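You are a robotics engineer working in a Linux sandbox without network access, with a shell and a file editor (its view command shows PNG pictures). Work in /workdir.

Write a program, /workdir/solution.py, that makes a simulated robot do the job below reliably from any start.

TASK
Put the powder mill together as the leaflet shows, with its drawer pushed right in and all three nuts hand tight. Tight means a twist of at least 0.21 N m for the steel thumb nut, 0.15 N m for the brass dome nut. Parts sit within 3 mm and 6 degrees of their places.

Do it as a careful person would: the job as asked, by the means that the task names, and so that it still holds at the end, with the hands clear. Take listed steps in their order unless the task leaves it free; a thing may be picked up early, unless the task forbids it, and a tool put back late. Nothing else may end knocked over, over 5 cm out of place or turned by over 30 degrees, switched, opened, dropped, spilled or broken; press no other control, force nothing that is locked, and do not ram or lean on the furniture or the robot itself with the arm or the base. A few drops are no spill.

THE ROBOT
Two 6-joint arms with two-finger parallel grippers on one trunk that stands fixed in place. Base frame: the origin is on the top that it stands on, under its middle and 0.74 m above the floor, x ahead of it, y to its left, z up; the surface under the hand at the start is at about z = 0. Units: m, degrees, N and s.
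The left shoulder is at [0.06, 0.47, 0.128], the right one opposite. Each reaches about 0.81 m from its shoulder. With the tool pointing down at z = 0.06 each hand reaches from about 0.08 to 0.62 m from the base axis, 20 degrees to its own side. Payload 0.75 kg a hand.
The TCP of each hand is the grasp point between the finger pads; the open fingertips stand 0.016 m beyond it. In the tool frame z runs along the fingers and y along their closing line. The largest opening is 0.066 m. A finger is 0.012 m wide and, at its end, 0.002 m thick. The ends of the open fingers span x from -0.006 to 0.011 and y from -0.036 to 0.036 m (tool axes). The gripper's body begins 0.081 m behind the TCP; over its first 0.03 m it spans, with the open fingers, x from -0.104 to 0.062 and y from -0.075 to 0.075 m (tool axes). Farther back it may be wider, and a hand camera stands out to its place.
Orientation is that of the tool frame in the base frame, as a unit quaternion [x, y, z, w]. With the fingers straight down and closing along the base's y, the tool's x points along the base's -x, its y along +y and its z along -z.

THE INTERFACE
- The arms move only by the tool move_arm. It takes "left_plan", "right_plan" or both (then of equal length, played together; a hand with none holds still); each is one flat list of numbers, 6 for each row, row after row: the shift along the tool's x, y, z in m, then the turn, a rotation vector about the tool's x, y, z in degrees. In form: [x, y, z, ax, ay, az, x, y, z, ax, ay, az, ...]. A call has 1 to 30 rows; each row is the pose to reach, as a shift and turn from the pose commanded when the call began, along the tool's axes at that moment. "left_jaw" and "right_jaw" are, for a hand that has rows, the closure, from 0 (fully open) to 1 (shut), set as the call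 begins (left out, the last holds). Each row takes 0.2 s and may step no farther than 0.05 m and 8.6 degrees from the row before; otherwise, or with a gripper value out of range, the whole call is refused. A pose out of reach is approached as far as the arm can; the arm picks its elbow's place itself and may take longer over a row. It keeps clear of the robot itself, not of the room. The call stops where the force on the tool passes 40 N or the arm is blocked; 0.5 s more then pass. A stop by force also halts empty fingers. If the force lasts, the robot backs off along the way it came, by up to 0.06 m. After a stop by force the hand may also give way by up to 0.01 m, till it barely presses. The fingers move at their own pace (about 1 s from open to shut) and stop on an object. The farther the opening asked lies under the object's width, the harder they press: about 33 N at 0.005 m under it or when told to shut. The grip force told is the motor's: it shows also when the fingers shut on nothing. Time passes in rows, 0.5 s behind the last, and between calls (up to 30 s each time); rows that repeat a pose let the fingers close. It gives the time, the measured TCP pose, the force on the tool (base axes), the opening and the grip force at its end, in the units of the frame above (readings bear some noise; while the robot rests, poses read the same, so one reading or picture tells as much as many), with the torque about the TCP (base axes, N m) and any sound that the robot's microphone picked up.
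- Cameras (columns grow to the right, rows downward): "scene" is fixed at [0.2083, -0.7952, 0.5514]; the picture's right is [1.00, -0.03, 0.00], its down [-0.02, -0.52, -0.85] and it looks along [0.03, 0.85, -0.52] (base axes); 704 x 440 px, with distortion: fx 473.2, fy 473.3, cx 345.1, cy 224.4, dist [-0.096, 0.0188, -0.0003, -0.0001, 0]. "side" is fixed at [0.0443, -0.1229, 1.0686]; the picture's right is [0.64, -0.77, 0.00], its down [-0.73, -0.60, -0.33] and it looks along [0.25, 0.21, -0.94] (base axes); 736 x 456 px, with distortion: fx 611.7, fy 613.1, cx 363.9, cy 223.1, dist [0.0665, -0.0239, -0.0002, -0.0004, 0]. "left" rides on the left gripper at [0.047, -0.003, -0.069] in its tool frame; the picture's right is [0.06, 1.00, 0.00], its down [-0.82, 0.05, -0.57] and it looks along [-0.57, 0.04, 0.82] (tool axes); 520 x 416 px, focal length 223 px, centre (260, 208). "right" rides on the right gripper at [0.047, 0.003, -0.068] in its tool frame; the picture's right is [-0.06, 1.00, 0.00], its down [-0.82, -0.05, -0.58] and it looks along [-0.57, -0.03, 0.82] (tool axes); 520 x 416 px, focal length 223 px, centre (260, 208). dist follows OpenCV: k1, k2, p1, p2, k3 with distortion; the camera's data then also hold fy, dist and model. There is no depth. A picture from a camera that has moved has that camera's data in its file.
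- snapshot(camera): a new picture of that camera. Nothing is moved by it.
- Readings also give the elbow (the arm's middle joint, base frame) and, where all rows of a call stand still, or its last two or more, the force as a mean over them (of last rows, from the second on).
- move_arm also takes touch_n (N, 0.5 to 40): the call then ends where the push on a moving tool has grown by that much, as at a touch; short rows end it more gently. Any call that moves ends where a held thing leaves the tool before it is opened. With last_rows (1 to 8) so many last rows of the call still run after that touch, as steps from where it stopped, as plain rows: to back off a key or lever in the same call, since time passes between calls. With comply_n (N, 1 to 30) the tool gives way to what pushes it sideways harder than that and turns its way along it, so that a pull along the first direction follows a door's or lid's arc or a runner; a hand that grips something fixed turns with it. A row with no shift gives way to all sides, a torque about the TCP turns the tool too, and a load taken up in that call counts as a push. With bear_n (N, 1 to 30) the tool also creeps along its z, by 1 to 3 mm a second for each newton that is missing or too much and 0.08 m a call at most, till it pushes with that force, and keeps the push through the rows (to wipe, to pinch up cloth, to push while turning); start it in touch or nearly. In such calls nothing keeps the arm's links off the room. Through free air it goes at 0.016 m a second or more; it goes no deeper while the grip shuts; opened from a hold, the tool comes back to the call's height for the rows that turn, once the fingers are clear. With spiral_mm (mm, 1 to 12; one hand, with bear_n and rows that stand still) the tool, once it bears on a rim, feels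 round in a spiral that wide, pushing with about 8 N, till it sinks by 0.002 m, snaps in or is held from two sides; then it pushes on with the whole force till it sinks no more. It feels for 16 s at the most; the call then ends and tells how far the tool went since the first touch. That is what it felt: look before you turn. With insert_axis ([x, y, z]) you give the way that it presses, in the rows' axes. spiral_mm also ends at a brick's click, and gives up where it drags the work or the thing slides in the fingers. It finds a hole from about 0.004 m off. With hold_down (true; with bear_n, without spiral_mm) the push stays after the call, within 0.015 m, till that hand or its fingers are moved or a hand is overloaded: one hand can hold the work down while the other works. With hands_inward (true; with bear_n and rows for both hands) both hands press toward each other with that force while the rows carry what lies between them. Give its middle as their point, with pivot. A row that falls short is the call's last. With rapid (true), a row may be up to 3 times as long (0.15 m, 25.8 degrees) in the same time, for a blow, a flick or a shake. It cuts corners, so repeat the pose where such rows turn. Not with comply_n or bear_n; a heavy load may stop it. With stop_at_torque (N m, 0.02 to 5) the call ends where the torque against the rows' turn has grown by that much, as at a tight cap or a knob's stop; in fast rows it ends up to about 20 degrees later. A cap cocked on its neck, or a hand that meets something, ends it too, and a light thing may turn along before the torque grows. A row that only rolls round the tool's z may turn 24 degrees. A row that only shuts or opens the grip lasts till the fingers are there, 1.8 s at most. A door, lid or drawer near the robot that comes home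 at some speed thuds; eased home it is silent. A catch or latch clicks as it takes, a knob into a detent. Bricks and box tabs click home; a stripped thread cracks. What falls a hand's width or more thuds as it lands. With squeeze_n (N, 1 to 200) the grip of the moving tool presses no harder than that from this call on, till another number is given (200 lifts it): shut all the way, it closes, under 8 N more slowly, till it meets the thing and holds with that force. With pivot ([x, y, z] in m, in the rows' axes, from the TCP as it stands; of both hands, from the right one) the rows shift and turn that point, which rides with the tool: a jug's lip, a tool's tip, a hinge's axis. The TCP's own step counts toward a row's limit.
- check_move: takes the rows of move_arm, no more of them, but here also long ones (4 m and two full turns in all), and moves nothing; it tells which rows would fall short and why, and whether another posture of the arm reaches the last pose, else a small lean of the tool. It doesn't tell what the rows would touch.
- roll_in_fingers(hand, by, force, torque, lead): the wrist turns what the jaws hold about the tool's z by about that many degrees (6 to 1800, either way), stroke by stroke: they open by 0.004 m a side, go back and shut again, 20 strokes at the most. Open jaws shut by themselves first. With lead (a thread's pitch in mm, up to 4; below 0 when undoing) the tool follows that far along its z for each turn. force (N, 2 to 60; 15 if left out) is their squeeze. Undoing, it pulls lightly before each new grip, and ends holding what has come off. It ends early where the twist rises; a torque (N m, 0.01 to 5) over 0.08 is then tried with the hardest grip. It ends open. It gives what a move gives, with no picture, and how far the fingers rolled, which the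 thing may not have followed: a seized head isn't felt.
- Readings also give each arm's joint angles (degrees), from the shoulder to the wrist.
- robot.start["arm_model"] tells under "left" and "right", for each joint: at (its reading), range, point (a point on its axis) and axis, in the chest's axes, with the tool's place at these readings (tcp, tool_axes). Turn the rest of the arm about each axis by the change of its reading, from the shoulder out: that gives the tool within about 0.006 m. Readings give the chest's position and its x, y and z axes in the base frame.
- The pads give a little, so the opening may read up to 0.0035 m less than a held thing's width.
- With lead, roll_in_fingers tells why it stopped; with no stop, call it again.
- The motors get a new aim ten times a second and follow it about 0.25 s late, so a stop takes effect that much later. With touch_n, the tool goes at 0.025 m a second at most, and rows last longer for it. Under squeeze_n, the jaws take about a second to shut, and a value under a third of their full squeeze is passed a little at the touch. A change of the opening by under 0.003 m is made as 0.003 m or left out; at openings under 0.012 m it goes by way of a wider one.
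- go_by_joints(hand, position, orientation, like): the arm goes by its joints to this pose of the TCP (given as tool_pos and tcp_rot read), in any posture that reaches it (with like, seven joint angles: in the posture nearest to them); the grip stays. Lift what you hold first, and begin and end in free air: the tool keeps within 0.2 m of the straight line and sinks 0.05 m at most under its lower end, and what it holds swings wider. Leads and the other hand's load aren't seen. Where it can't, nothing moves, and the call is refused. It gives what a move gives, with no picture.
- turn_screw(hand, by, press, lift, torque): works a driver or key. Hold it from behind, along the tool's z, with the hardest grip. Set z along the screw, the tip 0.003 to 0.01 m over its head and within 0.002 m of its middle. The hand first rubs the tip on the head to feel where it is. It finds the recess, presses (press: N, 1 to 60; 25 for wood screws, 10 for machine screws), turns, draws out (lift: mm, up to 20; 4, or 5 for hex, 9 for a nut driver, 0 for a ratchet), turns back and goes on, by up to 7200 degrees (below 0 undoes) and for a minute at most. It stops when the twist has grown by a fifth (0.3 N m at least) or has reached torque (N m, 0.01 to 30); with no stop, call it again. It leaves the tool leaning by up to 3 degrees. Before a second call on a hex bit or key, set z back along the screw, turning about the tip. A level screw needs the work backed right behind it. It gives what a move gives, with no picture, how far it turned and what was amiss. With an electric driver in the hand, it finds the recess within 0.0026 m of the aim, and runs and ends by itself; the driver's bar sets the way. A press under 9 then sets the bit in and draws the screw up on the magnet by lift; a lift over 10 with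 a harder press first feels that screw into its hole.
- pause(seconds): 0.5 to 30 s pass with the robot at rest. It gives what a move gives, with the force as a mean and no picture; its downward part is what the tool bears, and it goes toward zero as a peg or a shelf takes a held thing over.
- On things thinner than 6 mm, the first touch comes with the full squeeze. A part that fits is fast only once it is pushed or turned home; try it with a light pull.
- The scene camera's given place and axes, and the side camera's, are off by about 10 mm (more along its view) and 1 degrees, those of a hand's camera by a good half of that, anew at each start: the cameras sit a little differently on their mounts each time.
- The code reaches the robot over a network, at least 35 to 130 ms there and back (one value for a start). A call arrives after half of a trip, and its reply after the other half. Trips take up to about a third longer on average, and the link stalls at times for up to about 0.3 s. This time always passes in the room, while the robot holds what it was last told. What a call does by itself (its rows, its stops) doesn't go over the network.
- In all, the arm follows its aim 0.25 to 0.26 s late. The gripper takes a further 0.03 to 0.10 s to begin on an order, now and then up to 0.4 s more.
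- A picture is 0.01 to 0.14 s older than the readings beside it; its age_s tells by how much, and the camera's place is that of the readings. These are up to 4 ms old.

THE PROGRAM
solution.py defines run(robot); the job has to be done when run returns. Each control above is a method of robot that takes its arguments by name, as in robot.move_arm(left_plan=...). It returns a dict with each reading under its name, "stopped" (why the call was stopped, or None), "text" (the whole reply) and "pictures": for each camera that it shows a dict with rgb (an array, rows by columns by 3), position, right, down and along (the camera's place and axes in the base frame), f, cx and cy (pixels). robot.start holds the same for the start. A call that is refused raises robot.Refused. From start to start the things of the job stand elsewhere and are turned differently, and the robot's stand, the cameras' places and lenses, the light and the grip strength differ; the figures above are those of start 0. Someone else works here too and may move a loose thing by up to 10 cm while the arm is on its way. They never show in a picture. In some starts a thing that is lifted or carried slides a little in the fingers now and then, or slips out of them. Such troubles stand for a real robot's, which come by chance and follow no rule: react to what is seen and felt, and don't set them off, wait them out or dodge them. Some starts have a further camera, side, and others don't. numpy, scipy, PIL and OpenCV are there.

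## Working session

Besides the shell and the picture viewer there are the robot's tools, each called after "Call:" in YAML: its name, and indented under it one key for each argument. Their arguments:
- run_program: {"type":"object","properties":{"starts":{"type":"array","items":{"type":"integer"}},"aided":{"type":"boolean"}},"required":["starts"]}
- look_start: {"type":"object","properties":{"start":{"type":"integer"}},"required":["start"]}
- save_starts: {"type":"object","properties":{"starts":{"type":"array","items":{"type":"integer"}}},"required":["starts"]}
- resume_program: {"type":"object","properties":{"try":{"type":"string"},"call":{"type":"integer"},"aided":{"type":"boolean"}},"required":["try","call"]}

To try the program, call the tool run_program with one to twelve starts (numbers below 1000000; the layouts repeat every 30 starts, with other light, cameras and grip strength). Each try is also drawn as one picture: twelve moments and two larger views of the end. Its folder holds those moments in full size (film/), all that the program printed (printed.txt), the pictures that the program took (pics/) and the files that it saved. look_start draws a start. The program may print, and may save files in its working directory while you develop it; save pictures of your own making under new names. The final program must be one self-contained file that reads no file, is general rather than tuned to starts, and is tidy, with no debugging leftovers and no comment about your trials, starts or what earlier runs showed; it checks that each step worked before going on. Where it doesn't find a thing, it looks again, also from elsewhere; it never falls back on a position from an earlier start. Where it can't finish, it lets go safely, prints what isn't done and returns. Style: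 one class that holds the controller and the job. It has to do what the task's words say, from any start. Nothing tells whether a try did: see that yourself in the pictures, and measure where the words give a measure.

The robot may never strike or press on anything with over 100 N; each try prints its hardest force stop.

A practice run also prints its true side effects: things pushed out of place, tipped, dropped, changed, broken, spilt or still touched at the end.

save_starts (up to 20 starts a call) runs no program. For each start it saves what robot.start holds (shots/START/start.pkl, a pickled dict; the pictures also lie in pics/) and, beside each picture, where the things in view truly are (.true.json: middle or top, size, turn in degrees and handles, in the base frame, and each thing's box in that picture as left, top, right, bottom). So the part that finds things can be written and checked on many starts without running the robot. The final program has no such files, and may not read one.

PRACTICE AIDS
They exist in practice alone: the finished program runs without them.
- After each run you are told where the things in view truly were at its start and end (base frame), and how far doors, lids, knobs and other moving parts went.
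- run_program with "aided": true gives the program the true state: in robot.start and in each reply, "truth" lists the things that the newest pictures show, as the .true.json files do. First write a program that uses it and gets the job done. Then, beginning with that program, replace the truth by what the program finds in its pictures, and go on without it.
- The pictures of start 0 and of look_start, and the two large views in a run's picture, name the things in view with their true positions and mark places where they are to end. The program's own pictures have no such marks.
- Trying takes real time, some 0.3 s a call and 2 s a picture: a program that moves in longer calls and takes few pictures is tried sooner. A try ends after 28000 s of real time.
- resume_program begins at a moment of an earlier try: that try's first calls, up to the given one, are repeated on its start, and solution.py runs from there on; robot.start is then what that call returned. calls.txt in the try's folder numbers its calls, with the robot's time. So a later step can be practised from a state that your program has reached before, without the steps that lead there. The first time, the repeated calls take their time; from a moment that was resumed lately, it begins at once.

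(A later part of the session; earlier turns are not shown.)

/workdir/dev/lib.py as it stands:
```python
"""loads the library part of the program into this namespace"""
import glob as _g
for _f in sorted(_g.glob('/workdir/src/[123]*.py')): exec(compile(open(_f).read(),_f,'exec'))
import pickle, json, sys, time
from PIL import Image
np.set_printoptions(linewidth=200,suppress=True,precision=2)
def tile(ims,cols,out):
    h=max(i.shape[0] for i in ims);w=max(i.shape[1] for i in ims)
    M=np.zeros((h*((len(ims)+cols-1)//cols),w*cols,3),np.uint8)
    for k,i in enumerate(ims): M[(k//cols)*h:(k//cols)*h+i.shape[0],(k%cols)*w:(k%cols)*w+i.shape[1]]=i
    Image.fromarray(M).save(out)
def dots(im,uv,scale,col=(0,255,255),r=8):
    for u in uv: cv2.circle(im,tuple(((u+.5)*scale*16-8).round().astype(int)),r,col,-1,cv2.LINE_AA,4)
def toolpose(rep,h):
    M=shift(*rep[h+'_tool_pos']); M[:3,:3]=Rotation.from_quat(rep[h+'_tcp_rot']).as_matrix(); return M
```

```bash
cd /workdir; cat src/20_shapes.py src/30_vision.py src/35_map.py
```

```text
# ---------------------------------------------------------------------------- shapes

EDGE_STEP = 0.8 * MM
SKIN_STEP = 1.5 * MM


def between(start, end, step):
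    """Evenly spaced points from start to end, and the step from each to the next."""
    count = max(2, round(np.linalg.norm(end - start) / step))
    stride = (end - start) / count
    return start + np.outer(np.arange(count) + 0.5, stride), np.tile(stride, (count, 1))


def around(radius, z, step):
    """The same for a circle about the z axis."""
    count = max(8, round(2 * np.pi * radius / step))
    angle = np.arange(count) * 2 * np.pi / count
    x, y = radius * np.cos(angle), radius * np.sin(angle)
    return np.c_[x, y, np.full(count, z)], np.c_[-y, x, np.zeros(count)] * 2 * np.pi / count


def line(*corners):
    """Edges on a surface, such as the rim of a recess."""
    corners = np.array(corners, float) * MM
    return Record(kind='mark', edges=[between(a, b, EDGE_STEP) for a, b in zip(corners, corners[1:])],
                  skin=[])


def loop(*corners):
    return line(*corners, corners[0])


def hole(radius, x, y, z):
    points, strides = around(radius * MM, z * MM, EDGE_STEP)
    return Record(kind='mark', edges=[(points + [x * MM, y * MM, 0], strides)], skin=[])


def block(x, y, z, at=np.eye(4), taper=1.0):
    """A box, given by its extent along each axis; its width changes by a factor along x."""
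    def placed(points):
        points[:, 1] *= np.interp(points[:, 0], (low[0], high[0]), (1, taper))
        return apply(at, points)

    low, high = np.array([x, y, z], float).T * MM
    corners = np.array(list(itertools.product(x, y, z))) * MM
    edges = [between(*placed(np.array(ends)), EDGE_STEP) for ends in itertools.combinations(corners, 2)
             if np.count_nonzero(ends[0] - ends[1]) == 1]
    axes = [np.linspace(a, b, int((b - a) / SKIN_STEP) + 2) for a, b in zip(low, high)]
    grid = np.stack(np.meshgrid(*axes), -1).reshape(-1, 3)
    skin = placed(grid[((grid == low) | (grid == high)).any(1)])
    return Record(kind='block', at=at, taper=taper, low=low, high=high, edges=edges, skin=[skin])


def lathe(*rows, at=np.eye(4)):
    """A turned body, given from below as rows of height, outer radius and bore radius."""
    rows = np.array(rows, float) * MM
    outside, inside = rows[:, [0, 1]], rows[::-1, [0, 2]]
    profile = np.vstack([outside, inside])
    profile = profile[np.any(profile != np.roll(profile, 1, 0), 1)]
    edges, skin = [], []
    for before, here, after in zip(np.roll(profile, 1, 0), profile, np.roll(profile, -1, 0)):
        a, b = here - before, after - here
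        if here[1] > 0 and a @ b < 0.85 * np.linalg.norm(a) * np.linalg.norm(b):
            points, strides = around(here[1], here[0], EDGE_STEP)
            edges.append((apply(at, points), strides @ at[:3, :3].T))
        skin += [apply(at, around(radius, z, SKIN_STEP)[0])
                 for z, radius in [here, *between(here, after, SKIN_STEP)[0]]]
    widest = rows[:, 1].max()
    return Record(kind='lathe', rows=rows, at=at, edges=edges, skin=skin,
                  low=np.array([-widest, -widest, rows[0, 0]]),
                  high=np.array([widest, widest, rows[-1, 0]]))


def shape(*pieces):
    points, strides = (np.vstack(part) for part in zip(*(e for p in pieces for e in p.edges)))
    return Record(solids=[p for p in pieces if p.kind != 'mark'], points=points, strides=strides,
                  skin=np.vstack([np.empty((0, 3))] + [s for p in pieces for s in p.skin]))


def contour(solid, eye):
    """The edges along which a turned body curves away from the eye."""
    x, y, height = apply(inverse(solid.at), eye)
    for (z0, r0, _), (z1, r1, _) in zip(solid.rows, solid.rows[1:]):
        if z1 - z0 < MM:
            continue
        cosine = (r0 + (r1 - r0) * (height - z0) / (z1 - z0)) / (np.hypot(x, y) + 1e-9)
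        for sign in (1, -1) if abs(cosine) < 1 else ():
            angle = np.arctan2(y, x) + sign * np.arccos(cosine)
            ends = [[r * np.cos(angle), r * np.sin(angle), z] for r, z in ((r0, z0), (r1, z1))]
            yield between(*apply(solid.at, np.array(ends)), EDGE_STEP)


def hidden(body, points, eye):
    """Which points lie behind a shape; all in the shape's own frame."""
    skin = 0.2 * MM
    result = np.zeros(len(points), bool)
    for solid in body.solids:
        back = inverse(solid.at)
        start, end = apply(back, points), apply(back, eye)
        ray = end - start + 1e-12
        near, far = (solid.low + skin - start) / ray, (solid.high - skin - start) / ray
        enter = np.maximum(np.minimum(near, far).max(1), 0)
        leave = np.minimum(np.maximum(near, far).min(1), 1)
        hit = enter < leave
        if hit.any() and (solid.kind == 'lathe' or solid.taper < 1):
            along = np.linspace(enter[hit], leave[hit], 30)
            x, y, z = (start[hit] + along[..., None] * ray[hit]).T
            if solid.kind == 'lathe':
                radius, heights = np.hypot(x, y), solid.rows[:, 0] + 1e-7 * np.arange(len(solid.rows))
                outer, bore = (np.interp(z, heights, solid.rows[:, k]) for k in (1, 2))
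                inside = (radius < outer - skin) & ((radius > bore + skin) | (bore <= 0))
            else:
                scale = np.interp(x, (solid.low[0], solid.high[0]), (1, solid.taper))
                inside = np.abs(y) < scale * solid.high[1] - skin
            hit[hit] = inside.any(1)
        result |= hit
    return result


POST = 52
ALONG_X = turn('y', 90)
SHAPES = {
    'trunk': shape(
        lathe((0, 50, 0), (35, 50, 0), (35, 32, 0), (90, 32, 0)),
        lathe((0, 22, 0), (450, 22, 0), at=shift(-0.01, 0, 0.09) @ turn('y', -17)),
        *(lathe((0, 90, 0), (15, 90, 0), (15, 60, 0), (180, 60, 0), at=shift(*shoulder(side)[:2]))
          for side in SIDES.values())),
    'mill': shape(
        block((-105, 60), (-70, 70), (0, 7.7)),
        block((-54, 55), (-64, 64), (43, 61.8)),
        lathe((61.8, 31, 23.5), (70, 31, 23.5)),
        hole(4.1, 0, 0, 61.8), hole(2.7, 12.5, 0, 61.8), hole(2.7, -12.5, 0, 61.8),
        *(piece for s in (1, -1) for piece in (
            block((-52, 52), sorted((32 * s, 60.5 * s)), (7.7, 43)),
            lathe((61.8, 6, 0), (130, 6, 0), (130, 3.9, 0), (156.5, 3.9, 0),
                  at=shift(y=s * POST * MM)),
            line((-12.3, 70 * s, 2), (-12.3, 92.3 * s, 2), (12.3, 92.3 * s, 2), (12.3, 70 * s, 2))))),
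    'stand': shape(block((-20, 20), (-20, 20), (0, 20))),
    'leaflet': shape(block((0, 1), (-210, 210), (0, 305), at=shift(x=-0.093) @ turn('y', 30))),
    'drawer': shape(
        block((-43.6, 43.6), (-27.7, 27.7), (0, 33)),
        loop((-40.5, -24.5, 33), (40.5, -24.5, 33), (40.5, 24.5, 33), (-40.5, 24.5, 33)),
        lathe((-60.6, 8.7, 0), (-54, 8.7, 0), (-54, 3.5, 0), (-43.6, 3.5, 0),
              at=shift(z=18.8 * MM) @ ALONG_X)),
    'ring burr': shape(lathe((0, 23, 13.2), (22, 22.4, 17.9))),
    'spindle': shape(
        lathe((0, 3.7, 0), (13, 3.7, 0), (13, 11.7, 0), (35, 7.1, 0), (35, 6, 0), (110, 6, 0),
              (110, 5, 0), (127.4, 5, 0), (127.4, 3, 0), (141, 3, 0))),
    'hopper': shape(lathe((0, 27, 23.7), (14, 27, 23.7), (36, 43, 39.8), (54, 43, 39.8))),
    'bridge bar': shape(
        block((-67, 67), (-11, 11), (0, 12)),
        hole(6.7, 0, 0, 12), hole(4.5, POST, 0, 12), hole(4.5, -POST, 0, 12)),
    'thumb nut': shape(lathe((0, 13.8, 4.3), (14, 13.8, 4.3))),
    'collar': shape(lathe((0, 12, 6.2), (18, 12, 6.2))),
    'crank': shape(
        block((-11.3, 82.8), (-13, 13), (0, 10), taper=0.62),
        lathe((10, 11.1, 4.9), (18, 11.1, 4.9)),
        lathe((10, 7.1, 0), (20, 10.7, 0), (37.4, 11.1, 0), (44, 7, 0), at=shift(x=75.3 * MM))),
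    'dome nut': shape(
        lathe((0, 12.5, 0), (12, 12.5, 0), (12, 9.8, 0), (16.2, 8.9, 0), (19.7, 6.3, 0),
              (21.4, 3.4, 0), (22, 0, 0))),
}
GRIPPER_BODY = np.array(list(itertools.product((-104, 62), (-75, 75), (-135, -76)))) * MM
DOORWAY = block((-185, -105), (-58, 58), (0, 1)).skin[0]


def finger_edges(width):
    """The clearest edges of both fingers at this opening, in the tool's frame."""
    edges = [((-2.05, 0.25, 13), (-17.4, 4.44, -30)), ((9.16, 3.07, 13), (16.8, 19.5, -25)),
             ((1.42, 2.15, -5), (-7.56, 4.6, -30)), ((-0.5, -0.1, 15.1), (6, -0.05, 15.3))]
    return shape(*(line(*[(x, s * (y + width / 2 / MM), z) for x, y, z in edge])
                   for edge in edges for s in (1, -1)))


def finger_hull(width, side, heights, count=2):
    """Points on the wedge that encloses a finger, at these distances from its tip."""
    points = []
    for up in heights:
        across = np.linspace(-2 - 0.37 * up, 9 + 0.22 * up, count)
        outward = np.linspace(0, 2.2 + 0.43 * up, count)
        points += [(x, side * (y + width / 2 / MM), FINGERTIP / MM - up)
                   for x in across for y in outward if x in across[[0, -1]] or y in outward[[0, -1]]]
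    return np.array(points) * MM


def finger_points(width):
    heights = [0, 3, 6, 10, 14, 19, 25, 32, 40, 50, 60, 72, 85]
    return np.vstack([finger_hull(width, side, heights, 5) for side in (1, -1)])


@functools.lru_cache(maxsize=64)
def gripper_points(width):
    """Points on the fingers, the gripper's body and the wrist, in the tool's frame."""
    parts = [finger_points(width)]
    for x, y, levels in (((-106, 66), (-77, 77), (-76, -95, -115, -135)),
                         ((-60, 60), (-60, 60), (-160, -185, -210, -235))):
        grid = np.stack(np.meshgrid(np.linspace(*x, 19), np.linspace(*y, 17), levels), -1).reshape(-1, 3)
        outer = np.isin(grid[:, 0], x) | np.isin(grid[:, 1], y) | (grid[:, 2] == -76)
        parts.append(grid[outer] * MM)
    camera = itertools.product((32, 42, 52, 62), (-15, -5, 5, 15), (-56,))
    return np.vstack([*parts, np.array(list(camera)) * MM])


# ---------------------------------------------------------------------------- pictures

def camera_pose(shot):
    pose = shift(*shot['position'])
    pose[:3, :3] = Rotation.from_matrix(np.c_[shot['right'], shot['down'], shot['along']]).as_matrix()
    return pose


def direction_field(image):
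    """The direction of the edges at each pixel, as the cosine and sine of twice its angle."""
    smooth = cv2.GaussianBlur(image, (0, 0), 0.7)
    dx, dy = cv2.Sobel(smooth, -1, 1, 0) / 8, cv2.Sobel(smooth, -1, 0, 1) / 8
    field = np.dstack([(dx * dx - dy * dy).sum(2), (2 * dx * dy).sum(2)])
    return field / ((dx * dx + dy * dy).sum(2, keepdims=True) + 40)


def doubled(normals):
    """Unit vectors in the form that a direction field has."""
    return np.c_[normals[:, 0] ** 2 - normals[:, 1] ** 2, 2 * normals[:, 0] * normals[:, 1]]


def develop(shot):
    """A picture with its light and its field of edge directions, sharp and blurred."""
    light = cv2.GaussianBlur(shot['rgb'].astype(np.float32) ** 2, (0, 0), 0.6)
    field = direction_field(np.sqrt(light))
    return Record(rgb=shot['rgb'], light=light, field=field,
                  coarse=cv2.GaussianBlur(field, (0, 0), 1.8), focal=shot['f'],
                  centre=np.array([shot['cx'], shot['cy']]) - 0.5,
                  free=np.ones(light.shape[:2], np.uint8))


def project(picture, points):
    """Pixels of points in the camera's frame."""
    return points[..., :2] / np.maximum(points[..., 2:], 0.002) * picture.focal + picture.centre


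def sample(image, pixels, mode=cv2.INTER_LINEAR):
    """The image at a table of pixels; zero outside it."""
    return cv2.remap(image, pixels.astype(np.float32), None, mode)


def blank(mask, picture, points):
    """Clears in a mask the convex hull of points that are given in the camera's frame."""
    pixels = project(picture, points[points[:, 2] > 0]).clip(-3e4, 3e4).round().astype(np.int32)
    if len(pixels):
        cv2.fillConvexPoly(mask, cv2.convexHull(pixels), 0)


def visible_edges(picture, body, pose, others=()):
    """Points on a shape's edges that the camera sees, and their normals in the picture.

    The poses of the shape and of the others that may hide it are in the camera's frame.
    """
    eye = inverse(pose)[:3, 3]
    edges = [(body.points, body.strides)]
    edges += [edge for s in body.solids if s.kind == 'lathe' for edge in contour(s, eye)]
    points, strides = (np.vstack(part) for part in zip(*edges))
    seen = apply(pose, points)
    pixels = project(picture, seen)
    step = project(picture, apply(pose, points + strides)) - pixels
    length = np.linalg.norm(step, axis=1)
    height, width = picture.free.shape
    good = (seen[:, 2] > 0.02) & np.all((pixels > 4) & (pixels < [width - 5, height - 5]), 1)
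    good &= length * seen[:, 2] > 0.25 * EDGE_STEP * picture.focal
    good &= np.diff(np.cumsum(length * good) // 2.5, prepend=-1) > 0
    index = np.flatnonzero(good)
    column, row = pixels[index].round().astype(int).T
    index = index[picture.free[row, column] > 0]
    for other, place in [(body, pose), *others]:
        back = inverse(place)
        index = index[~hidden(other, apply(back, seen[index]), back[:3, 3])]
    return points[index], step[index][:, ::-1] * [-1, 1] / length[index, None]


def edge_slopes(picture, pose, points):
    """How the points' pixels move with each of the six coordinates of a twist of the pose."""
    steps = np.diag([MM] * 3 + [0.5] * 3) * 0.01
    pixels = project(picture, apply(pose, points))
    return np.stack([(project(picture, apply(pose @ twist(step), points)) - pixels) / step.sum()
                     for step in steps], -1)


def edge_agreement(picture, field, pose, twists, points, normals):
    """For each twist of the pose: how well the picture's edges run along the shape's, -1 to 1."""
    turns = Rotation.from_rotvec(twists[:, 3:], degrees=True).as_matrix()
    moved = points @ turns.transpose(0, 2, 1) + twists[:, None, :3]
    return (sample(field, project(picture, apply(pose, moved))) * doubled(normals)).sum(2).mean(1)


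def search_pose(picture, pose, doubt, points, normals, random):
    """The twist, within the covariance doubt, that best lays the edges on the picture."""
    few = slice(None, None, 1 + len(points) // 160)
    points, normals = points[few], normals[few]
    slopes = edge_slopes(picture, pose, points)
    gain = np.einsum('nij,nik->jk', slopes, slopes) / len(points)
    values, axes = np.linalg.eigh(doubt)
    root = axes * np.sqrt(np.maximum(values, 0))
    pixels, mixes = np.linalg.eigh(root.T @ gain @ root)
    root, pixels = root @ mixes, np.sqrt(np.maximum(pixels, 1e-9))
    count = int(np.clip(np.prod(1 + 1.5 * pixels) * 8, 200, 6000))
    tries = 1.3 * random.standard_normal((count, 6)) * np.minimum(pixels, 1)
    tries[0] = 0
    for field, scatter in ((picture.coarse, 2.0), (picture.coarse, 1.0), (picture.field, 0.5),
                           (picture.field, 0.0)):
        score = edge_agreement(picture, field, pose, tries @ root.T, points, normals)
        best = tries[np.argsort(0.004 * (tries ** 2).sum(1) - score)[:15]]
        noise = random.standard_normal((20, 15, 6)) * np.minimum(scatter / pixels, pixels).clip(0, 0.6)
        tries = np.vstack([best, (best + noise).reshape(-1, 6)])
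    return root @ best[0]


def nearest_edges(picture, pixels, normals, reach):
    """The distance along each normal to the best edge within reach, and how clear that is."""
    along = np.arange(-reach - 1, reach + 1.25, 0.5)
    rays = pixels[:, None] + along[:, None] * normals[:, None]
    across = (normals[:, ::-1] * [1, -1])[:, None]
    light = sum(sample(picture.light, rays + k * across) for k in (-1.2, 0, 1.2)) / 3
    level = np.sqrt(gaussian_filter1d(light.mean(2), 8, axis=1, mode='nearest'))[:, 1:-1]
    slope = np.linalg.norm(light[:, 2:] - light[:, :-2], axis=2) / (2 * level + 20)
    left, middle, right = slope[:, :-2], slope[:, 1:-1], slope[:, 2:]
    along = along[2:-2]
    merit = ((middle >= left) & (middle > right) & (middle > 3)) * np.sqrt(np.minimum(middle, 40))
    merit = merit * np.exp(-0.5 * (along / (0.6 * reach)) ** 2)
    peak = np.arange(len(pixels)), merit.argmax(1)
    bend = np.minimum(left[peak] - 2 * middle[peak] + right[peak], -1e-6)
    offset = along[peak[1]] + np.clip(0.25 * (left[peak] - right[peak]) / bend, -0.5, 0.5)
    return offset, (merit[peak] > 0) * np.minimum(middle[peak] / 15, 1)


def edge_evidence(picture, pose, points, normals, reach):
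    """What the picture says about a twist of the pose, as information matrix and vector."""
    offset, weight = nearest_edges(picture, project(picture, apply(pose, points)), normals, reach)
    rows = np.einsum('ni,nij->nj', normals, edge_slopes(picture, pose, points))
    weight = weight / (1 + (offset / (0.35 * reach)) ** 2) / (1 + len(points) / 100) / 0.6 ** 2
    return rows.T * weight @ rows, rows.T * weight @ offset


# ---------------------------------------------------------------------------- the bench map

CELL = 2 * MM
MAP_CORNER = np.array([-0.16, -0.8])
MAP_SIZE = (500, 800)
MARGINS = (2 * MM, 4 * MM, 8 * MM, 14 * MM, 22 * MM)


def cells(points):
    index = np.clip(((points[..., :2] - MAP_CORNER) / CELL).astype(int), 0, np.array(MAP_SIZE) - 1)
    return index[..., 0], index[..., 1]


def disc(radius):
    size = 2 * round(radius / CELL) + 1
    return cv2.getStructuringElement(cv2.MORPH_ELLIPSE, (size, size))


def grown(relief):
    """A height map, grown sideways by each of the margins."""
    return [cv2.dilate(relief, disc(margin)) for margin in MARGINS]


def clearance(reliefs, points):
    """The widest of the margins that the points keep from everything on the bench."""
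    index, kept = cells(points), 0.0
    for margin, relief in zip(MARGINS, reliefs):
        if np.any(points[:, 2] < relief[index]):
            break
        kept = margin
    return kept
```

```bash
cd /workdir; cat src/37_find.py; cat dev/lg1.py; ls runs | tail -20
```

```text
# ---------------------------------------------------------------------------- finding things

def look_of(level, turns, *tints):
    """How a thing looks from above.

    level is the height of its clearest outline, in mm, and turns are the ways it may point. The
    tints tell by how much its first solids are lighter, redder and yellower than the bench.
    """
    return Record(level=level * MM, turns=turns, tints=np.float32(tints))


BRASS, STEEL = (-0.5, 0.24, 0.68), (0.15, 0.03, 0.01)
WALNUT, BEECH = (-0.35, 0.31, 0.22), (-0.25, 0.24, 0.35)
LOOKS = {
    'mill': look_of(61.8, range(-24, 25, 4), WALNUT, WALNUT),
    'leaflet': look_of(0, range(-27, 28, 2), (0.35, 0.06, 0.08)),
    'stand': look_of(20, range(-45, 45, 5), BEECH),
    'drawer': look_of(33, range(0, 360, 5), BEECH, (-0.45, 0.2, 0.5)),
    'ring burr': look_of(22, (0,), STEEL),
    'hopper': look_of(54, (0,), BRASS),
    'bridge bar': look_of(12, range(0, 180, 3), (-0.4, -0.25, 0.18)),
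    'thumb nut': look_of(14, (0,), STEEL),
    'collar': look_of(18, (0,), (0.25, 0.07, 0.09)),
    'crank': look_of(10, range(0, 360, 4), (-0.4, 0.6, 0.07), (-0.4, 0.6, 0.07)),
    'dome nut': look_of(12, (0,), BRASS),
}
TO_TINT = np.float32([[1 / 3, 1, 0], [1 / 3, -1, 1], [1 / 3, 0, -1]])
WORK_AREA = np.s_[80:420, 50:790]


def overhead(picture, level):
    """A picture laid on the bench map at a height: its edges, its tint and each cell's weight."""
    lens = np.diag([picture.focal, picture.focal, 1.0])
    lens[:2, 2] = picture.centre
    x, y = MAP_CORNER + CELL / 2
    warp = lens @ inverse(picture.camera)[:3] @ [[0, CELL, x], [CELL, 0, y], [0, 0, level], [0, 0, 1]]
    rays = np.dstack([*np.indices(picture.free.shape)[::-1], np.ones(picture.free.shape)]) @ inverse(lens).T
    steep = np.maximum(-rays @ picture.camera[2, :3] / np.linalg.norm(rays, axis=2), 0)
    height = max(picture.camera[2, 3] - level, 0.1)
    light = cv2.GaussianBlur(picture.light, (0, 0), 0.3 * CELL * picture.focal / height)
    laid, weight = (cv2.warpPerspective(image, warp, MAP_SIZE[::-1], flags=cv2.WARP_INVERSE_MAP | cv2.INTER_LINEAR)
                    for image in (np.sqrt(light), np.float32(picture.free * steep ** 4 * 0.3 / height)))
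    tint = cv2.transform(cv2.log(laid + 8), TO_TINT.T)
    bench = tint[WORK_AREA][weight[WORK_AREA] > 0.1]
    return direction_field(laid), tint - (np.median(bench[::5], axis=0) if len(bench) else 0), weight


def likeness(tint, wanted):
    """How near the tints of a map are to the wanted one, from 0 to 1."""
    scale = np.float32([0.6, 0.06, 0.06]) + np.float32([0, 0.3, 0.3]) * np.abs(wanted)
    return np.exp(-0.5 * np.square(tint - wanted) @ scale ** -2)


def template_mean(layer, points, values):
    """For each cell: the mean of a map at these offsets, each taken times its value."""
    index = (points[:, :2] / CELL).round().astype(int)
    half = np.abs(index).max()
    kernel = np.zeros((2 * half + 1,) * 2, np.float32)
    np.add.at(kernel, tuple((index + half).T), values / len(points))
    return cv2.filter2D(layer, -1, kernel, borderType=cv2.BORDER_CONSTANT)


def match_map(kind, pictures):
    """For each cell of the bench map: how well a kind of thing fits there, and at which turn."""
    look, body = LOOKS[kind], SHAPES[kind]
    layers, total = 0, 0.15
    for picture in pictures:
        field, tint, weight = overhead(picture, look.level)
        layers = layers + weight * np.stack([*cv2.split(field), *(likeness(tint, t) for t in look.tints)])
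        total = total + weight
    layers = layers / total
    outline = (np.abs(body.points[:, 2] - look.level) < 0.5 * MM) & (np.abs(body.strides[:, 2]) < 0.01 * MM)
    faces = [np.unique((np.vstack(solid.skin) * [1, 1, 0]).round(3), axis=0) for solid in body.solids]
    best, turns = np.zeros(MAP_SIZE), np.zeros(MAP_SIZE)
    for angle in look.turns:
        spin = turn('z', angle)
        along = apply(spin, body.strides[outline])[:, :2]
        wanted = doubled(along / np.linalg.norm(along, axis=1, keepdims=True) * [1, -1])
        edges = sum(template_mean(layers[k], apply(spin, body.points[outline]), wanted[:, k]) for k in (0, 1))
        colour = np.mean([template_mean(layer, apply(spin, face), 1) for layer, face in zip(layers[2:], faces)], 0)
        score = (edges + 0.2) * np.sqrt(np.maximum(colour, 0))
        turns[score > best] = angle
        best = np.maximum(best, score)
    return best, turns


def best_matches(score, turns, count, apart):
    """The poses and scores of the best few places of a match map within the work area."""
    left = np.zeros(MAP_SIZE)
    left[WORK_AREA] = score[WORK_AREA]
    for _ in range(count):
        cell = np.unravel_index(left.argmax(), MAP_SIZE)
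        yield shift(*(MAP_CORNER + CELL * (np.array(cell) + 0.5))) @ turn('z', turns[cell]), left[cell]
        cv2.circle(left, (int(cell[1]), int(cell[0])), int(apart / CELL), 0, -1)


def verify(kind, pose, doubt, pictures, random):
    """How well a shape's edges agree with the best views of a place, and the pose they suggest."""
    views = [(picture, inverse(picture.camera) @ pose) for picture in pictures]
    views = [(picture, seen, *visible_edges(picture, SHAPES[kind], seen)) for picture, seen in views]
    total, score, step = 10.0, 0.0, np.zeros(6)
    for picture, seen, points, normals in sorted(views, key=lambda view: -len(view[2]))[:4]:
        if len(points) >= 12:
            best = search_pose(picture, seen, doubt, points, normals, random)
            total += len(points)
            score += len(points) * edge_agreement(picture, picture.field, seen, best[None], points, normals)[0]
            step += len(points) * best
    return score / total, pose @ twist(step / total)


def knob_first(pose, pictures):
    """A drawer's pose or its reverse, whichever has the yellower spot where the knob belongs."""
    poses = pose, pose @ turn('z', 180)
    ends = cells(np.array([apply(each, KNOB.point) for each in poses]))
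    views = (overhead(picture, KNOB.point[2]) for picture in pictures)
    yellow, total = np.sum([(tint[ends][:, 2] * weight[ends], weight[ends]) for _, tint, weight in views], 0)
    return poses[np.argmax(yellow / (total + 0.02))]


def candidates(kind, count, pictures, random):
    """The likeliest poses of a kind of thing, each with a score, by its look and its edges."""
    size = np.ptp(SHAPES[kind].skin, axis=0).max()
    error = max(2.5, 0.02 * size / MM)
    doubt = spread(error, error, 0, 0, 0, 2.5 * (len(LOOKS[kind].turns) > 1))
    for pose, match in best_matches(*match_map(kind, pictures), count, max(0.02, size / 4)):
        agreement, pose = verify(kind, pose, doubt, pictures, random)
        yield match * agreement ** 2, knob_first(pose, pictures) if kind == 'drawer' else pose


def clutter_map(pictures, known):
    """The height of whatever doesn't look like the bench and lies outside the known cells.

    Nothing is taken to stand lower than 0.05 m, and broad things as rising steeply beyond that.
    """
    odd, total = 0, 0.03
    for picture in pictures:
        _, tint, weight = overhead(picture, 0.01)
        odd, total = odd + weight * (1 - likeness(tint / 1.6, np.zeros(3))), total + weight
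    found = np.uint8((odd / total > 0.22) & ~known)
    found[:cells(np.array([0.1, 0]))[0]] = 0
    found = cv2.morphologyEx(found, cv2.MORPH_OPEN, disc(6 * MM))
    found = cv2.morphologyEx(found, cv2.MORPH_CLOSE, disc(12 * MM))
    depth = cv2.distanceTransform(found, cv2.DIST_L2, 3) * CELL
    return found * np.clip(2.7 * depth, 0.05, 0.24)
from off import *
import glob
R=[dict(r,run=f[-11:-9]) for f in sorted(glob.glob('../runs/%s*/lags.pkl'%sys.argv[1])) for r in pickle.load(open(f,'rb')) if r['free']]
for r in R:
    side=SIDES[r['arm']]; e,wr,t=arm_links(side,r['j1']); u=(wr[:3,3]-shoulder(side))[:2]; u/=np.linalg.norm(u)
    r['f']=np.array([1,(wr[:3,3]-shoulder(side))[:2]@u,(wr-e)[:2,3]@u,(t-wr)[:2,3]@u]); r['w']=np.sign(r['goal']-r['prev'])*((r['j1']-r['j0'])*np.sign(r['goal']-r['prev'])>.2); r['l']=r['aim']-r['j1']; r['res']=np.full(6,np.nan)
for j in range(6):
  for w in (-1,1):
    S=[r for r in R if r['w'][j]==w]; y=np.array([r['l'][j] for r in S]); out=[]
    for k in (1,2,4):
        X=np.array([r['f'][:k] for r in S]); ok=np.ones(len(y),bool)
        for _ in range(3): c=np.linalg.lstsq(X[ok],y[ok],rcond=None)[0]; res=y-X@c; ok=abs(res)<3*res[ok].std()
        out.append(f'{c} {res[ok].std():.2f}')
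    for r,v in zip(S,res): r['res'][j]=v
    print(j,w,len(S),*out,sep=' | ')
A=np.array([r['res'] for r in R]); ok=~np.isnan(A[:,[1,2,4]]).any(1); print(np.corrcoef(A[ok][:,[1,2,4]].T))
for lag in (1,2,5,10):
    print(lag,[round(float(np.nanmean(np.clip(A[lag:,j],-1,1)*np.clip(A[:-lag,j],-1,1))/np.nanmean(np.clip(A[:,j],-1,1)**2)),2) for j in range(6)])
for r in [r for r in R if r['run']=='38'][100:150]: print(r['n'],r['arm'][0],r['j1'][2].round(),r['goal']-r['j0'],r['j1']-r['j0'],r['res'])
026_start32
026_start33
026_start34
026_start35
027_start30
027_start31
028_start30
028_start31
028_start34
028_start35
028_start36
028_start37
028_start38
028_start39
028_start40
028_start41
028_start42
028_start58
029_start38
030_start41
```

```bash
cd /workdir/dev; python lg1.py 028 | head -20; cat fix3.py | head -20; cat off.py | head -30
```

```text
0 | -1 | 452 | [-0.25] 0.23 | [-0.5   0.71] 0.22 | [ 0.16  0.74 -2.36  1.74] 0.21
0 | 1 | 443 | [0.25] 0.20 | [ 0.37 -0.3 ] 0.20 | [-0.14 -0.49  2.1   0.59] 0.19
1 | -1 | 862 | [-2.21] 0.65 | [-0.15 -5.16] 0.26 | [-1.05 -5.3   3.39 -1.92] 0.24
1 | 1 | 839 | [-0.17] 0.30 | [ 0.42 -1.39] 0.26 | [ 0.19 -1.68  1.31 -1.36] 0.26
2 | -1 | 584 | [-0.94] 0.48 | [-0.44 -1.16] 0.46 | [ 0.32 -0.86 -3.13 -0.7 ] 0.46
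2 | 1 | 851 | [0.14] 0.32 | [ 0.31 -0.46] 0.32 | [ 0.47 -0.43 -0.65 -0.41] 0.32
3 | -1 | 769 | [-0.13] 0.22 | [-0.03 -0.25] 0.22 | [-0.17 -0.3   0.58 -0.1 ] 0.22
3 | 1 | 745 | [0.09] 0.18 | [ 0.22 -0.31] 0.18 | [ 0.49 -0.22 -1.09 -0.27] 0.18
4 | -1 | 1180 | [-0.26] 0.26 | [-0.48  0.52] 0.26 | [-0.46  0.51 -0.06 -0.34] 0.26
4 | 1 | 937 | [0.21] 0.28 | [0.18 0.08] 0.28 | [ 0.67  0.16 -1.81 -0.91] 0.28
5 | -1 | 605 | [-0.16] 0.29 | [-0.51  0.88] 0.27 | [ 0.09  1.   -2.28  0.78] 0.27
5 | 1 | 509 | [0.26] 0.26 | [ 0.42 -0.41] 0.25 | [-0.2  -0.62  2.51 -0.19] 0.24
[[ 1.   -0.81  0.58]
 [-0.81  1.   -0.82]
 [ 0.58 -0.82  1.  ]]
1 [0.11, 0.21, 0.19, 0.38, 0.15, 0.13]
2 [0.14, 0.11, -0.02, 0.45, 0.14, 0.06]
5 [0.05, 0.15, 0.1, 0.32, 0.08, 0.12]
10 [0.17, 0.04, 0.03, 0.15, 0.03, 0.06]
228 l 94.0 [-0.01 -2.89 -1.72 -0.15  3.95  2.37] [-0.01 -2.6  -2.03 -0.5   3.88  2.5 ] [  nan -0.17  0.05  0.27  0.15 -0.03]
import re
def sub(f,a,b,n=1):
    p='/workdir/src/'+f+'.py'; s=open(p).read(); assert s.count(a)>=1 and (n==0 or s.count(a)==n),(f,a,s.count(a)); open(p,'w').write(s.replace(a,b))
if __name__=='__main__':
  sub('10_head','JOINT_PLAY = np.array([0.17, 0.8, 0.48, 0.22, 0.22, 0.2])\n','''JOINT_LAG = np.array([[-0.2, -1.95, -0.7, -0.22, -0.27, -0.2], [0.2, -0.2, 0.05, 0.22, 0.12, 0.2]])
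LAG_CHANGE = np.array([[0.2, 0.9, 0.4, 0.25, 0.3, 0.2], [0.2, 0.35, 0.35, 0.25, 0.3, 0.2]])
''')
  sub('10_head','PAD = shift(x=3 * MM, z=9 * MM)\n','PAD = shift(x=3 * MM, z=9 * MM)\nPALM = np.array([-0.009, 0, -0.079])\n')
  sub('10_head','''def in_range(joints):
    return bool(np.all((joints > JOINT_RANGE[:, 0]) & (joints < JOINT_RANGE[:, 1])))
''','''def reachable(side, joints):
    """Whether the joints are in their ranges and keep the palm off the trunk and the arm's foot."""
    if np.any((joints < JOINT_RANGE[:, 0]) | (joints > JOINT_RANGE[:, 1])):
        return False
    body = np.array([[0, 0, 0.098], [*shoulder(side)[:2], 0.036]])
    return all(np.linalg.norm(apply(arm_links(side, joints)[2], PALM) - body, axis=1) > [0.125, 0.205])


def joints_toward(place_of, joints, goal, shares, slack):
    """Joint angles that take place_of(joints) close to a goal nearby, each turning by its share."""
"""offline access to the whole program"""
import glob as _g
exec(compile(''.join(open(_f).read() for _f in sorted(_g.glob('/workdir/src/[1-9]*.py'))),'prog','exec'))
open('/tmp/prog.py','w').write(''.join(open(_f).read() for _f in sorted(_g.glob('/workdir/src/[1-9]*.py'))))
import pickle, json, sys, time
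from PIL import Image
from lib import tile,dots
np.set_printoptions(linewidth=200,suppress=True,precision=2)
U=np.array([1000,1000,1000,1,1,1.])
LAY=pickle.load(open('/workdir/tmp/lay.pkl','rb'))
NAMES={'powder drawer':'drawer','ring burr':'ring burr','burr spindle':'spindle','brass hopper':'hopper','green bridge bar':'bridge bar','cream spacer collar':'collar','red crank':'crank','steel thumb nut':'thumb nut','brass dome nut':'dome nut'}
def truepose(t):
    k=NAMES[t['name']]; x,y=t['centre'][:2]; z=t['foot_top_z'][0]; yaw=t['yaw']
    if k=='drawer': return shift(x,y,z)@turn('z',yaw+90)@shift(x=.0087)
    if k=='crank': return shift(x,y,z)@turn('z',yaw)@shift(x=-.0367)
    return shift(x,y,z)@turn('z',yaw)
def truemill(n):
    t=[t for t in LAY[n%30] if t['name']=='burr spindle'][0]
    return shift(*t['centre'][:2])@turn('z',t['yaw']+90)@shift(-.04,-.275)
STARTS=[120,135,140,142,148,129,143,123,141,149,138,130,144,132]
def load(n,cls=None):
    d=pickle.load(open(_g.glob(f'/workdir/runs/*_start{n}/survey.pkl')[-1],'rb'))
    st=dict(d['start']); st['pictures']={r['arm']:r['shot'] for r in d['rec'][:2]}
    s=(cls or MillAssembly)(Record(start=st)); pics=[]
    for r in d['rec']:
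        a=[a for a in s.arms if a.name==r['arm']][0]
        for b in s.arms: b.joints=r['joints'][b.name]
        a.width=r['width']; pics.append(s.as_picture(a,r['shot']))
    for p in pics[:2]: assert s.calibrate_mount(p)
    for p in pics: s.mask_hands(p)
```

```bash
cd /workdir/runs; for s in 30 36 41; do echo "#### $s"; awk '/===== put in the spindle/{f=1} f{print}' 028_start$s/log.txt | grep -v "fit mill" | head -40 | cut -c1-200; done
```

```text
#### 30
===== put in the spindle # 124
 take spindle left pinch [  0.   0. 119.] cost 0.5+0.8+0.9
  #126 fit spindle True a=[0.57 0.57] d=[ 0.3 -0.3 -0.1 -0.   0.1 -0. ]
    settle 1 err [-0.8  0.8  0.1] rot 0.4 elbow 110
  #128 fit spindle True a=[0.51 0.5 ] d=[-0.8 -0.2  0.1 -0.   0.  -0. ]
    settle 1 err [-0.5 -0.8 -0.4] rot 0.7 elbow 114
  taken w 0.0096 true [ 38.9 274.1   8. ] y-90 t1 est [ 39.6 274.5   7.5] y150 t0.0
  #131 move_arm {'stopped': 'stopped in row 3 (left hand): the held thing left the tool; the commanded pose is now the measured one'}
  let go spindle w 0.0
!! #131 put in the spindle: the spindle slipped out of the fingers
put in the spindle: the spindle slipped out of the fingers
 located hopper[492. 278.] bridge bar[ 397. -164.] thumb nut 1[ 228. -228.] thumb nut 2[304. -87.] collar[ 321. -355.] crank[353. 146.] dome nut[ 350. -274.] missing []
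 take spindle left pinch [  0.   0. 119.] cost 0.5+0.8+0.9
  #162 fit spindle False a=[0.23 0.23] d=[-0.  0. -0. -0.  0.  0.]
!! #162 put in the spindle: the spindle is not where it was
put in the spindle: the spindle is not where it was
 located hopper[493. 278.] bridge bar[ 397. -163.] thumb nut 1[304. -87.] thumb nut 2[ 227. -229.] collar[ 321. -355.] crank[352. 146.] dome nut[ 350. -274.] missing []
 take spindle left pinch [  0.   0. 119.] cost 1.1+0.7+1.2
  #192 fit spindle False a=[0.44 0.53] d=[ 0.  0. -0.  0. -0. -0.]
!! #192 put in the spindle: the spindle is not where it was
put in the spindle: the spindle is not where it was
 located hopper[493. 278.] bridge bar[ 397. -163.] thumb nut 1[305. -87.] thumb nut 2[ 227. -228.] collar[ 320. -356.] crank[352. 146.] dome nut[ 350. -274.] missing []
 take spindle left pinch [  0.   0. 119.] cost 0.8+0.8+0.9
  #222 fit spindle False a=[0.23 0.23] d=[ 0.  0.  0.  0. -0. -0.]
!! #222 put in the spindle: the spindle is not where it was
put in the spindle: the spindle is not where it was
 located hopper[493. 278.] bridge bar[ 397. -163.] thumb nut 1[ 227. -229.] thumb nut 2[305. -87.] collar[ 321. -355.] crank[352. 146.] dome nut[ 350. -274.] missing []
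 take spindle left pinch [  0.   0. 119.] cost 0.9+0.8+0.9
  #252 fit spindle False a=[0.24 0.22] d=[ 0. -0. -0. -0.  0.  0.]
!! #252 put in the spindle: the spindle is not where it was
put in the spindle: the spindle is not where it was
 located hopper[493. 278.] bridge bar[ 397. -163.] thumb nut 1[ 227. -229.] thumb nut 2[304. -87.] collar[ 320. -356.] crank[352. 146.] dome nut[ 350. -274.] missing []
 take spindle left pinch [  0.   0. 119.] cost 1.0+0.8+0.9
  #283 fit spindle False a=[0.24 0.23] d=[ 0. -0.  0. -0.  0. -0.]
!! #283 put in the spindle: the spindle is not where it was
put in the spindle: the spindle is not where it was
===== let go # 283
Not done: put in the spindle; put in the hopper; put in the bridge bar; put in the thumb nut 1; put in the thumb nut 2; tighten the thumb nut 1; tighten the thumb nut 2; put in the collar; put in the 
!! calls 287 steps 5 wall 601 cpu 117 {'go_by_joints': (14, 8), 'snapshot': (99, 48), 'move_arm': (174, 270)}
#### 36
===== put in the spindle # 189
 take spindle left pinch [  0.   0. 119.] cost 2.0+1.0+1.2
  #192 fit spindle True a=[0.51 0.46] d=[-0.8 -0.2  0.2  0.1  0.   0. ]
    settle 5 err [ 0.4  0.2 -3.6] rot 1.4 elbow 63
  #198 fit spindle False a=[0.38 0.38] d=[ 0. -0.  0. -0.  0.  0.]
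!! #198 put in the spindle: the spindle is not where it was
put in the spindle: the spindle is not where it was
  #201 move_arm {'left hand out of reach, approached as far as the arm can': 'row 4 (row 4: joint 5 at its end (1 is at the shoulder); short by 0.006 m and 0.0 degrees)'}
put in the spindle: the left arm fell short: out of reach
  #204 move_arm {'left hand out of reach, approached as far as the arm can': 'row 1 (row 1: joint 5 at its end (1 is at the shoulder); short by 0.007 m and 1.0 degrees)'}
put in the spindle: the left arm fell short: out of reach
  #207 move_arm {'left hand out of reach, approached as far as the arm can': 'row 1 (row 1: joint 5 at its end (1 is at the shoulder); short by 0.008 m and 1.0 degrees)'}
put in the spindle: the left arm fell short: out of reach
  #210 move_arm {'left hand out of reach, approached as far as the arm can': 'row 1 (row 1: joint 5 at its end (1 is at the shoulder); short by 0.008 m and 1.0 degrees)'}
put in the spindle: the left arm fell short: out of reach
  #213 move_arm {'left hand out of reach, approached as far as the arm can': 'row 1 (row 1: joint 5 at its end (1 is at the shoulder); short by 0.007 m and 1.0 degrees)'}
put in the spindle: the left arm fell short: out of reach
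===== let go # 213
  #216 move_arm {'left hand out of reach, approached as far as the arm can': 'row 1 (row 1: joint 5 at its end (1 is at the shoulder); short by 0.008 m and 1.0 degrees)'}
let go: the left arm fell short: out of reach
  #219 move_arm {'left hand out of reach, approached as far as the arm can': 'row 1 (row 1: joint 5 at its end (1 is at the shoulder); short by 0.009 m and 1.0 degrees)'}
let go: the left arm fell short: out of reach
  #222 move_arm {'left hand out of reach, approached as far as the arm can': 'row 1 (row 1: joint 5 at its end (1 is at the shoulder); short by 0.008 m and 1.0 degrees)'}
let go: the left arm fell short: out of reach
  #225 move_arm {'left hand out of reach, approached as far as the arm can': 'row 1 (row 1: joint 5 at its end (1 is at the shoulder); short by 0.009 m and 1.0 degrees)'}
let go: the left arm fell short: out of reach
  #228 move_arm {'left hand out of reach, approached as far as the arm can': 'row 1 (row 1: joint 5 at its end (1 is at the shoulder); short by 0.009 m and 1.0 degrees)'}
let go: the left arm fell short: out of reach
  #231 move_arm {'left hand out of reach, approached as far as the arm can': 'row 1 (row 1: joint 5 at its end (1 is at the shoulder); short by 0.008 m and 1.0 degrees)'}
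let go: the left arm fell short: out of reach
Not done: put in the spindle; put in the hopper; put in the bridge bar; put in the thumb nut 1; put in the thumb nut 2; tighten the thumb nut 1; tighten the thumb nut 2; put in the collar; put in the 
!! calls 231 steps 5 wall 426 cpu 44 {'go_by_joints': (13, 7), 'snapshot': (46, 23), 'move_arm': (172, 202)}
#### 41
===== put in the spindle # 136
 take spindle left pinch [  0.   0. 119.] cost 0.5+0.8+1.6
  #138 fit spindle True a=[0.58 0.57] d=[-0.4  0.1 -0.2 -0.  -0.  -0. ]
    settle 1 err [-0.1  0.1  1.5] rot 0.2 elbow 98
  #140 fit spindle True a=[0.6 0.6] d=[ 0.2  0.1  0.1  0.  -0.  -0. ]
    settle 2 err [ 0.1  0.6 -1.6] rot 0.4 elbow 102
  taken w 0.0096 true [ 39.8 276.    8. ] y-90 t0 est [ 40.8 275.8   7.5] y-30 t0.0
  let go spindle w 0.0048
!! #144 put in the spindle: the spindle slipped out of the fingers
put in the spindle: the spindle slipped out of the fingers
 located hopper[342.  96.] bridge bar[ 148. -177.] thumb nut 1[ 294. -160.] thumb nut 2[ 391. -156.] collar[360. -88.] crank[440. -23.] dome nut[ 279. -359.] missing []
 take spindle left pinch [  0.   0. 119.] cost 0.5+0.8+1.6
  #174 fit spindle False a=[0.26 0.27] d=[ 0.  0.  0.  0.  0. -0.]
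!! #174 put in the spindle: the spindle is not where it was
put in the spindle: the spindle is not where it was
 located hopper[342.  95.] bridge bar[ 149. -177.] thumb nut 1[ 391. -155.] thumb nut 2[ 293. -160.] collar[360. -89.] crank[440. -24.] dome nut[ 279. -359.] missing []
 take spindle left pinch [  0.   0. 119.] cost 1.0+0.8+1.6
  #204 fit spindle False a=[0.25 0.27] d=[-0.  0.  0. -0. -0.  0.]
!! #204 put in the spindle: the spindle is not where it was
put in the spindle: the spindle is not where it was
 located hopper[342.  95.] bridge bar[ 148. -177.] thumb nut 1[ 391. -156.] thumb nut 2[ 294. -160.] collar[360. -89.] crank[440. -23.] dome nut[ 279. -359.] missing []
 take spindle left pinch [  0.   0. 119.] cost 0.7+0.7+2.5
  #234 fit spindle False a=[0.3  0.45] d=[ 0.  0.  0. -0.  0. -0.]
!! #234 put in the spindle: the spindle is not where it was
put in the spindle: the spindle is not where it was
 located hopper[342.  95.] bridge bar[ 149. -177.] thumb nut 1[ 391. -156.] thumb nut 2[ 294. -160.] collar[360. -89.] crank[440. -24.] dome nut[ 279. -359.] missing []
 take spindle left pinch [  0.   0. 119.] cost 1.1+0.7+1.5
  #264 fit spindle False a=[0.4  0.48] d=[-0.  0. -0.  0.  0.  0.]
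!! #264 put in the spindle: the spindle is not where it was
put in the spindle: the spindle is not where it was
  #267 move_arm {'left hand out of reach, approached as far as the arm can': 'row 4 (row 4: joint 5 at its end (1 is at the shoulder); short by 0.006 m and 0.0 degrees)'}
put in the spindle: the left arm fell short: out of reach
===== let go # 267
  #270 move_arm {'left hand out of reach, approached as far as the arm can': 'row 1 (row 1: joint 5 at its end (1 is at the shoulder); short by 0.008 m and 1.0 degrees)'}
let go: the left arm fell short: out of reach
  #273 move_arm {'left hand out of reach, approached as far as the arm can': 'row 1 (row 1: joint 5 at its end (1 is at the shoulder); short by 0.008 m and 1.0 degrees)'}
let go: the left arm fell short: out of reach
  #276 move_arm {'left hand out of reach, approached as far as the arm can': 'row 1 (row 1: joint 5 at its end (1 is at the shoulder); short by 0.007 m and 1.0 degrees)'}
let go: the left arm fell short: out of reach
  #279 move_arm {'left hand out of reach, approached as far as the arm can': 'row 1 (row 1: joint 5 at its end (1 is at the shoulder); short by 0.008 m and 1.0 degrees)'}
```

```bash
cd /workdir; cat dev/t16.py; cat runs/030_start41/log.txt | cut -c1-220 | head -50; sed -n 136,146p runs/028_start41/calls.txt | cut -c1-330; grep -h "slipped" runs/028_start*/log.txt | grep '!!'
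```

```text
def job(s):
    s.read(s.robot.start); arm=s.arms[0]; s.regain_aim(arm); arm.load=None
    T0=s.pose(arm)
    for k in range(1,9):
        s.slide(arm,shift(z=.004*k)@T0); r=s.robot.last; s.look(arm)
        print(s.robot.n,'w',arm.width,untwist(inverse(T0)@s.pose(arm))*U,r['left_force'],r['left_moment']); s.truth('spindle')
def run(robot): guarded(Dev(robot),job)
139 w 0.0107 [-1.45  0.47 -9.66 -0.2  -0.5   0.2 ] [0.3, -1.3, -10.1] [-0.16, -0.31, 0.0]
  truth spindle mill frame [ 36.2 272.9  79. ] z [0.008, 0.149] yaw -90.7 tilt 1
141 w 0.0096 [-1.65  0.13 -9.92 -0.08 -0.23 -0.24] [-13.0, 8.7, -4.4] [-0.19, -0.28, -0.01]
  truth spindle mill frame [ 36.4 271.9  78. ] z [0.008, 0.149] yaw -89.7 tilt 1
143 w 0.0096 [ -1.05   0.05 -10.54  -0.02   0.31   0.27] [-12.6, 7.7, -5.6] [-0.09, -0.4, -0.01]
  truth spindle mill frame [ 36.1 272.9  79. ] z [0.009, 0.149] yaw -90.7 tilt 0
145 w 0.0096 [ -2.12  -0.22 -17.51  -0.01  -0.15   0.14] [1.8, -1.1, -8.4] [0.01, -0.17, -0.02]
  truth spindle mill frame [ 36.3 271.9  87. ] z [0.016, 0.157] yaw -90.7 tilt 0
147 w 0.0096 [ -3.44  -0.32 -20.1    0.04   0.11   0.05] [-12.8, 7.4, -6.1] [-0.12, -0.33, 0.03]
  truth spindle mill frame [ 36.2 271.9  89. ] z [0.018, 0.159] yaw -90.7 tilt 0
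149 w 0.0096 [ -3.78  -0.57 -24.8    0.08  -0.09   0.02] [0.8, -0.9, -10.4] [-0.22, -0.28, 0.01]
  truth spindle mill frame [ 36.2 271.9  94. ] z [0.023, 0.164] yaw -90.7 tilt 0
151 w 0.0096 [ -5.07   0.02 -28.19   0.07  -0.19  -0.04] [-0.5, -0.7, -10.6] [-0.18, -0.29, 0.07]
  truth spindle mill frame [ 37.1 272.1  97. ] z [0.026, 0.167] yaw -90.7 tilt 0
153 w 0.0096 [ -6.     0.19 -31.44  -0.    -0.19   0.03] [0.2, -0.1, -10.2] [-0.26, -0.24, 0.02]
  truth spindle mill frame [ 37.1 272.1 100. ] z [0.03, 0.17] yaw -90.7 tilt 0
!! calls 153 steps 5 wall 17 cpu 1 {'go_by_joints': (1, 1), 'move_arm': (8, 11), 'snapshot': (8, 5)}
136 186.6 s snapshot
137 190.3 s move_arm
138 190.4 s snapshot
139 191.9 s move_arm
140 191.9 s snapshot
141 193.8 s move_arm
142 194.6 s move_arm
143 195.9 s move_arm
144 197.1 s move_arm
145 197.9 s go_by_joints
146 199.2 s move_arm
!! #131 put in the spindle: the spindle slipped out of the fingers
!! #147 put in the ring burr: the ring burr slipped out of the fingers
!! #354 put in the thumb nut 1: the thumb nut 1 slipped out of the fingers
!! #144 put in the spindle: the spindle slipped out of the fingers
```

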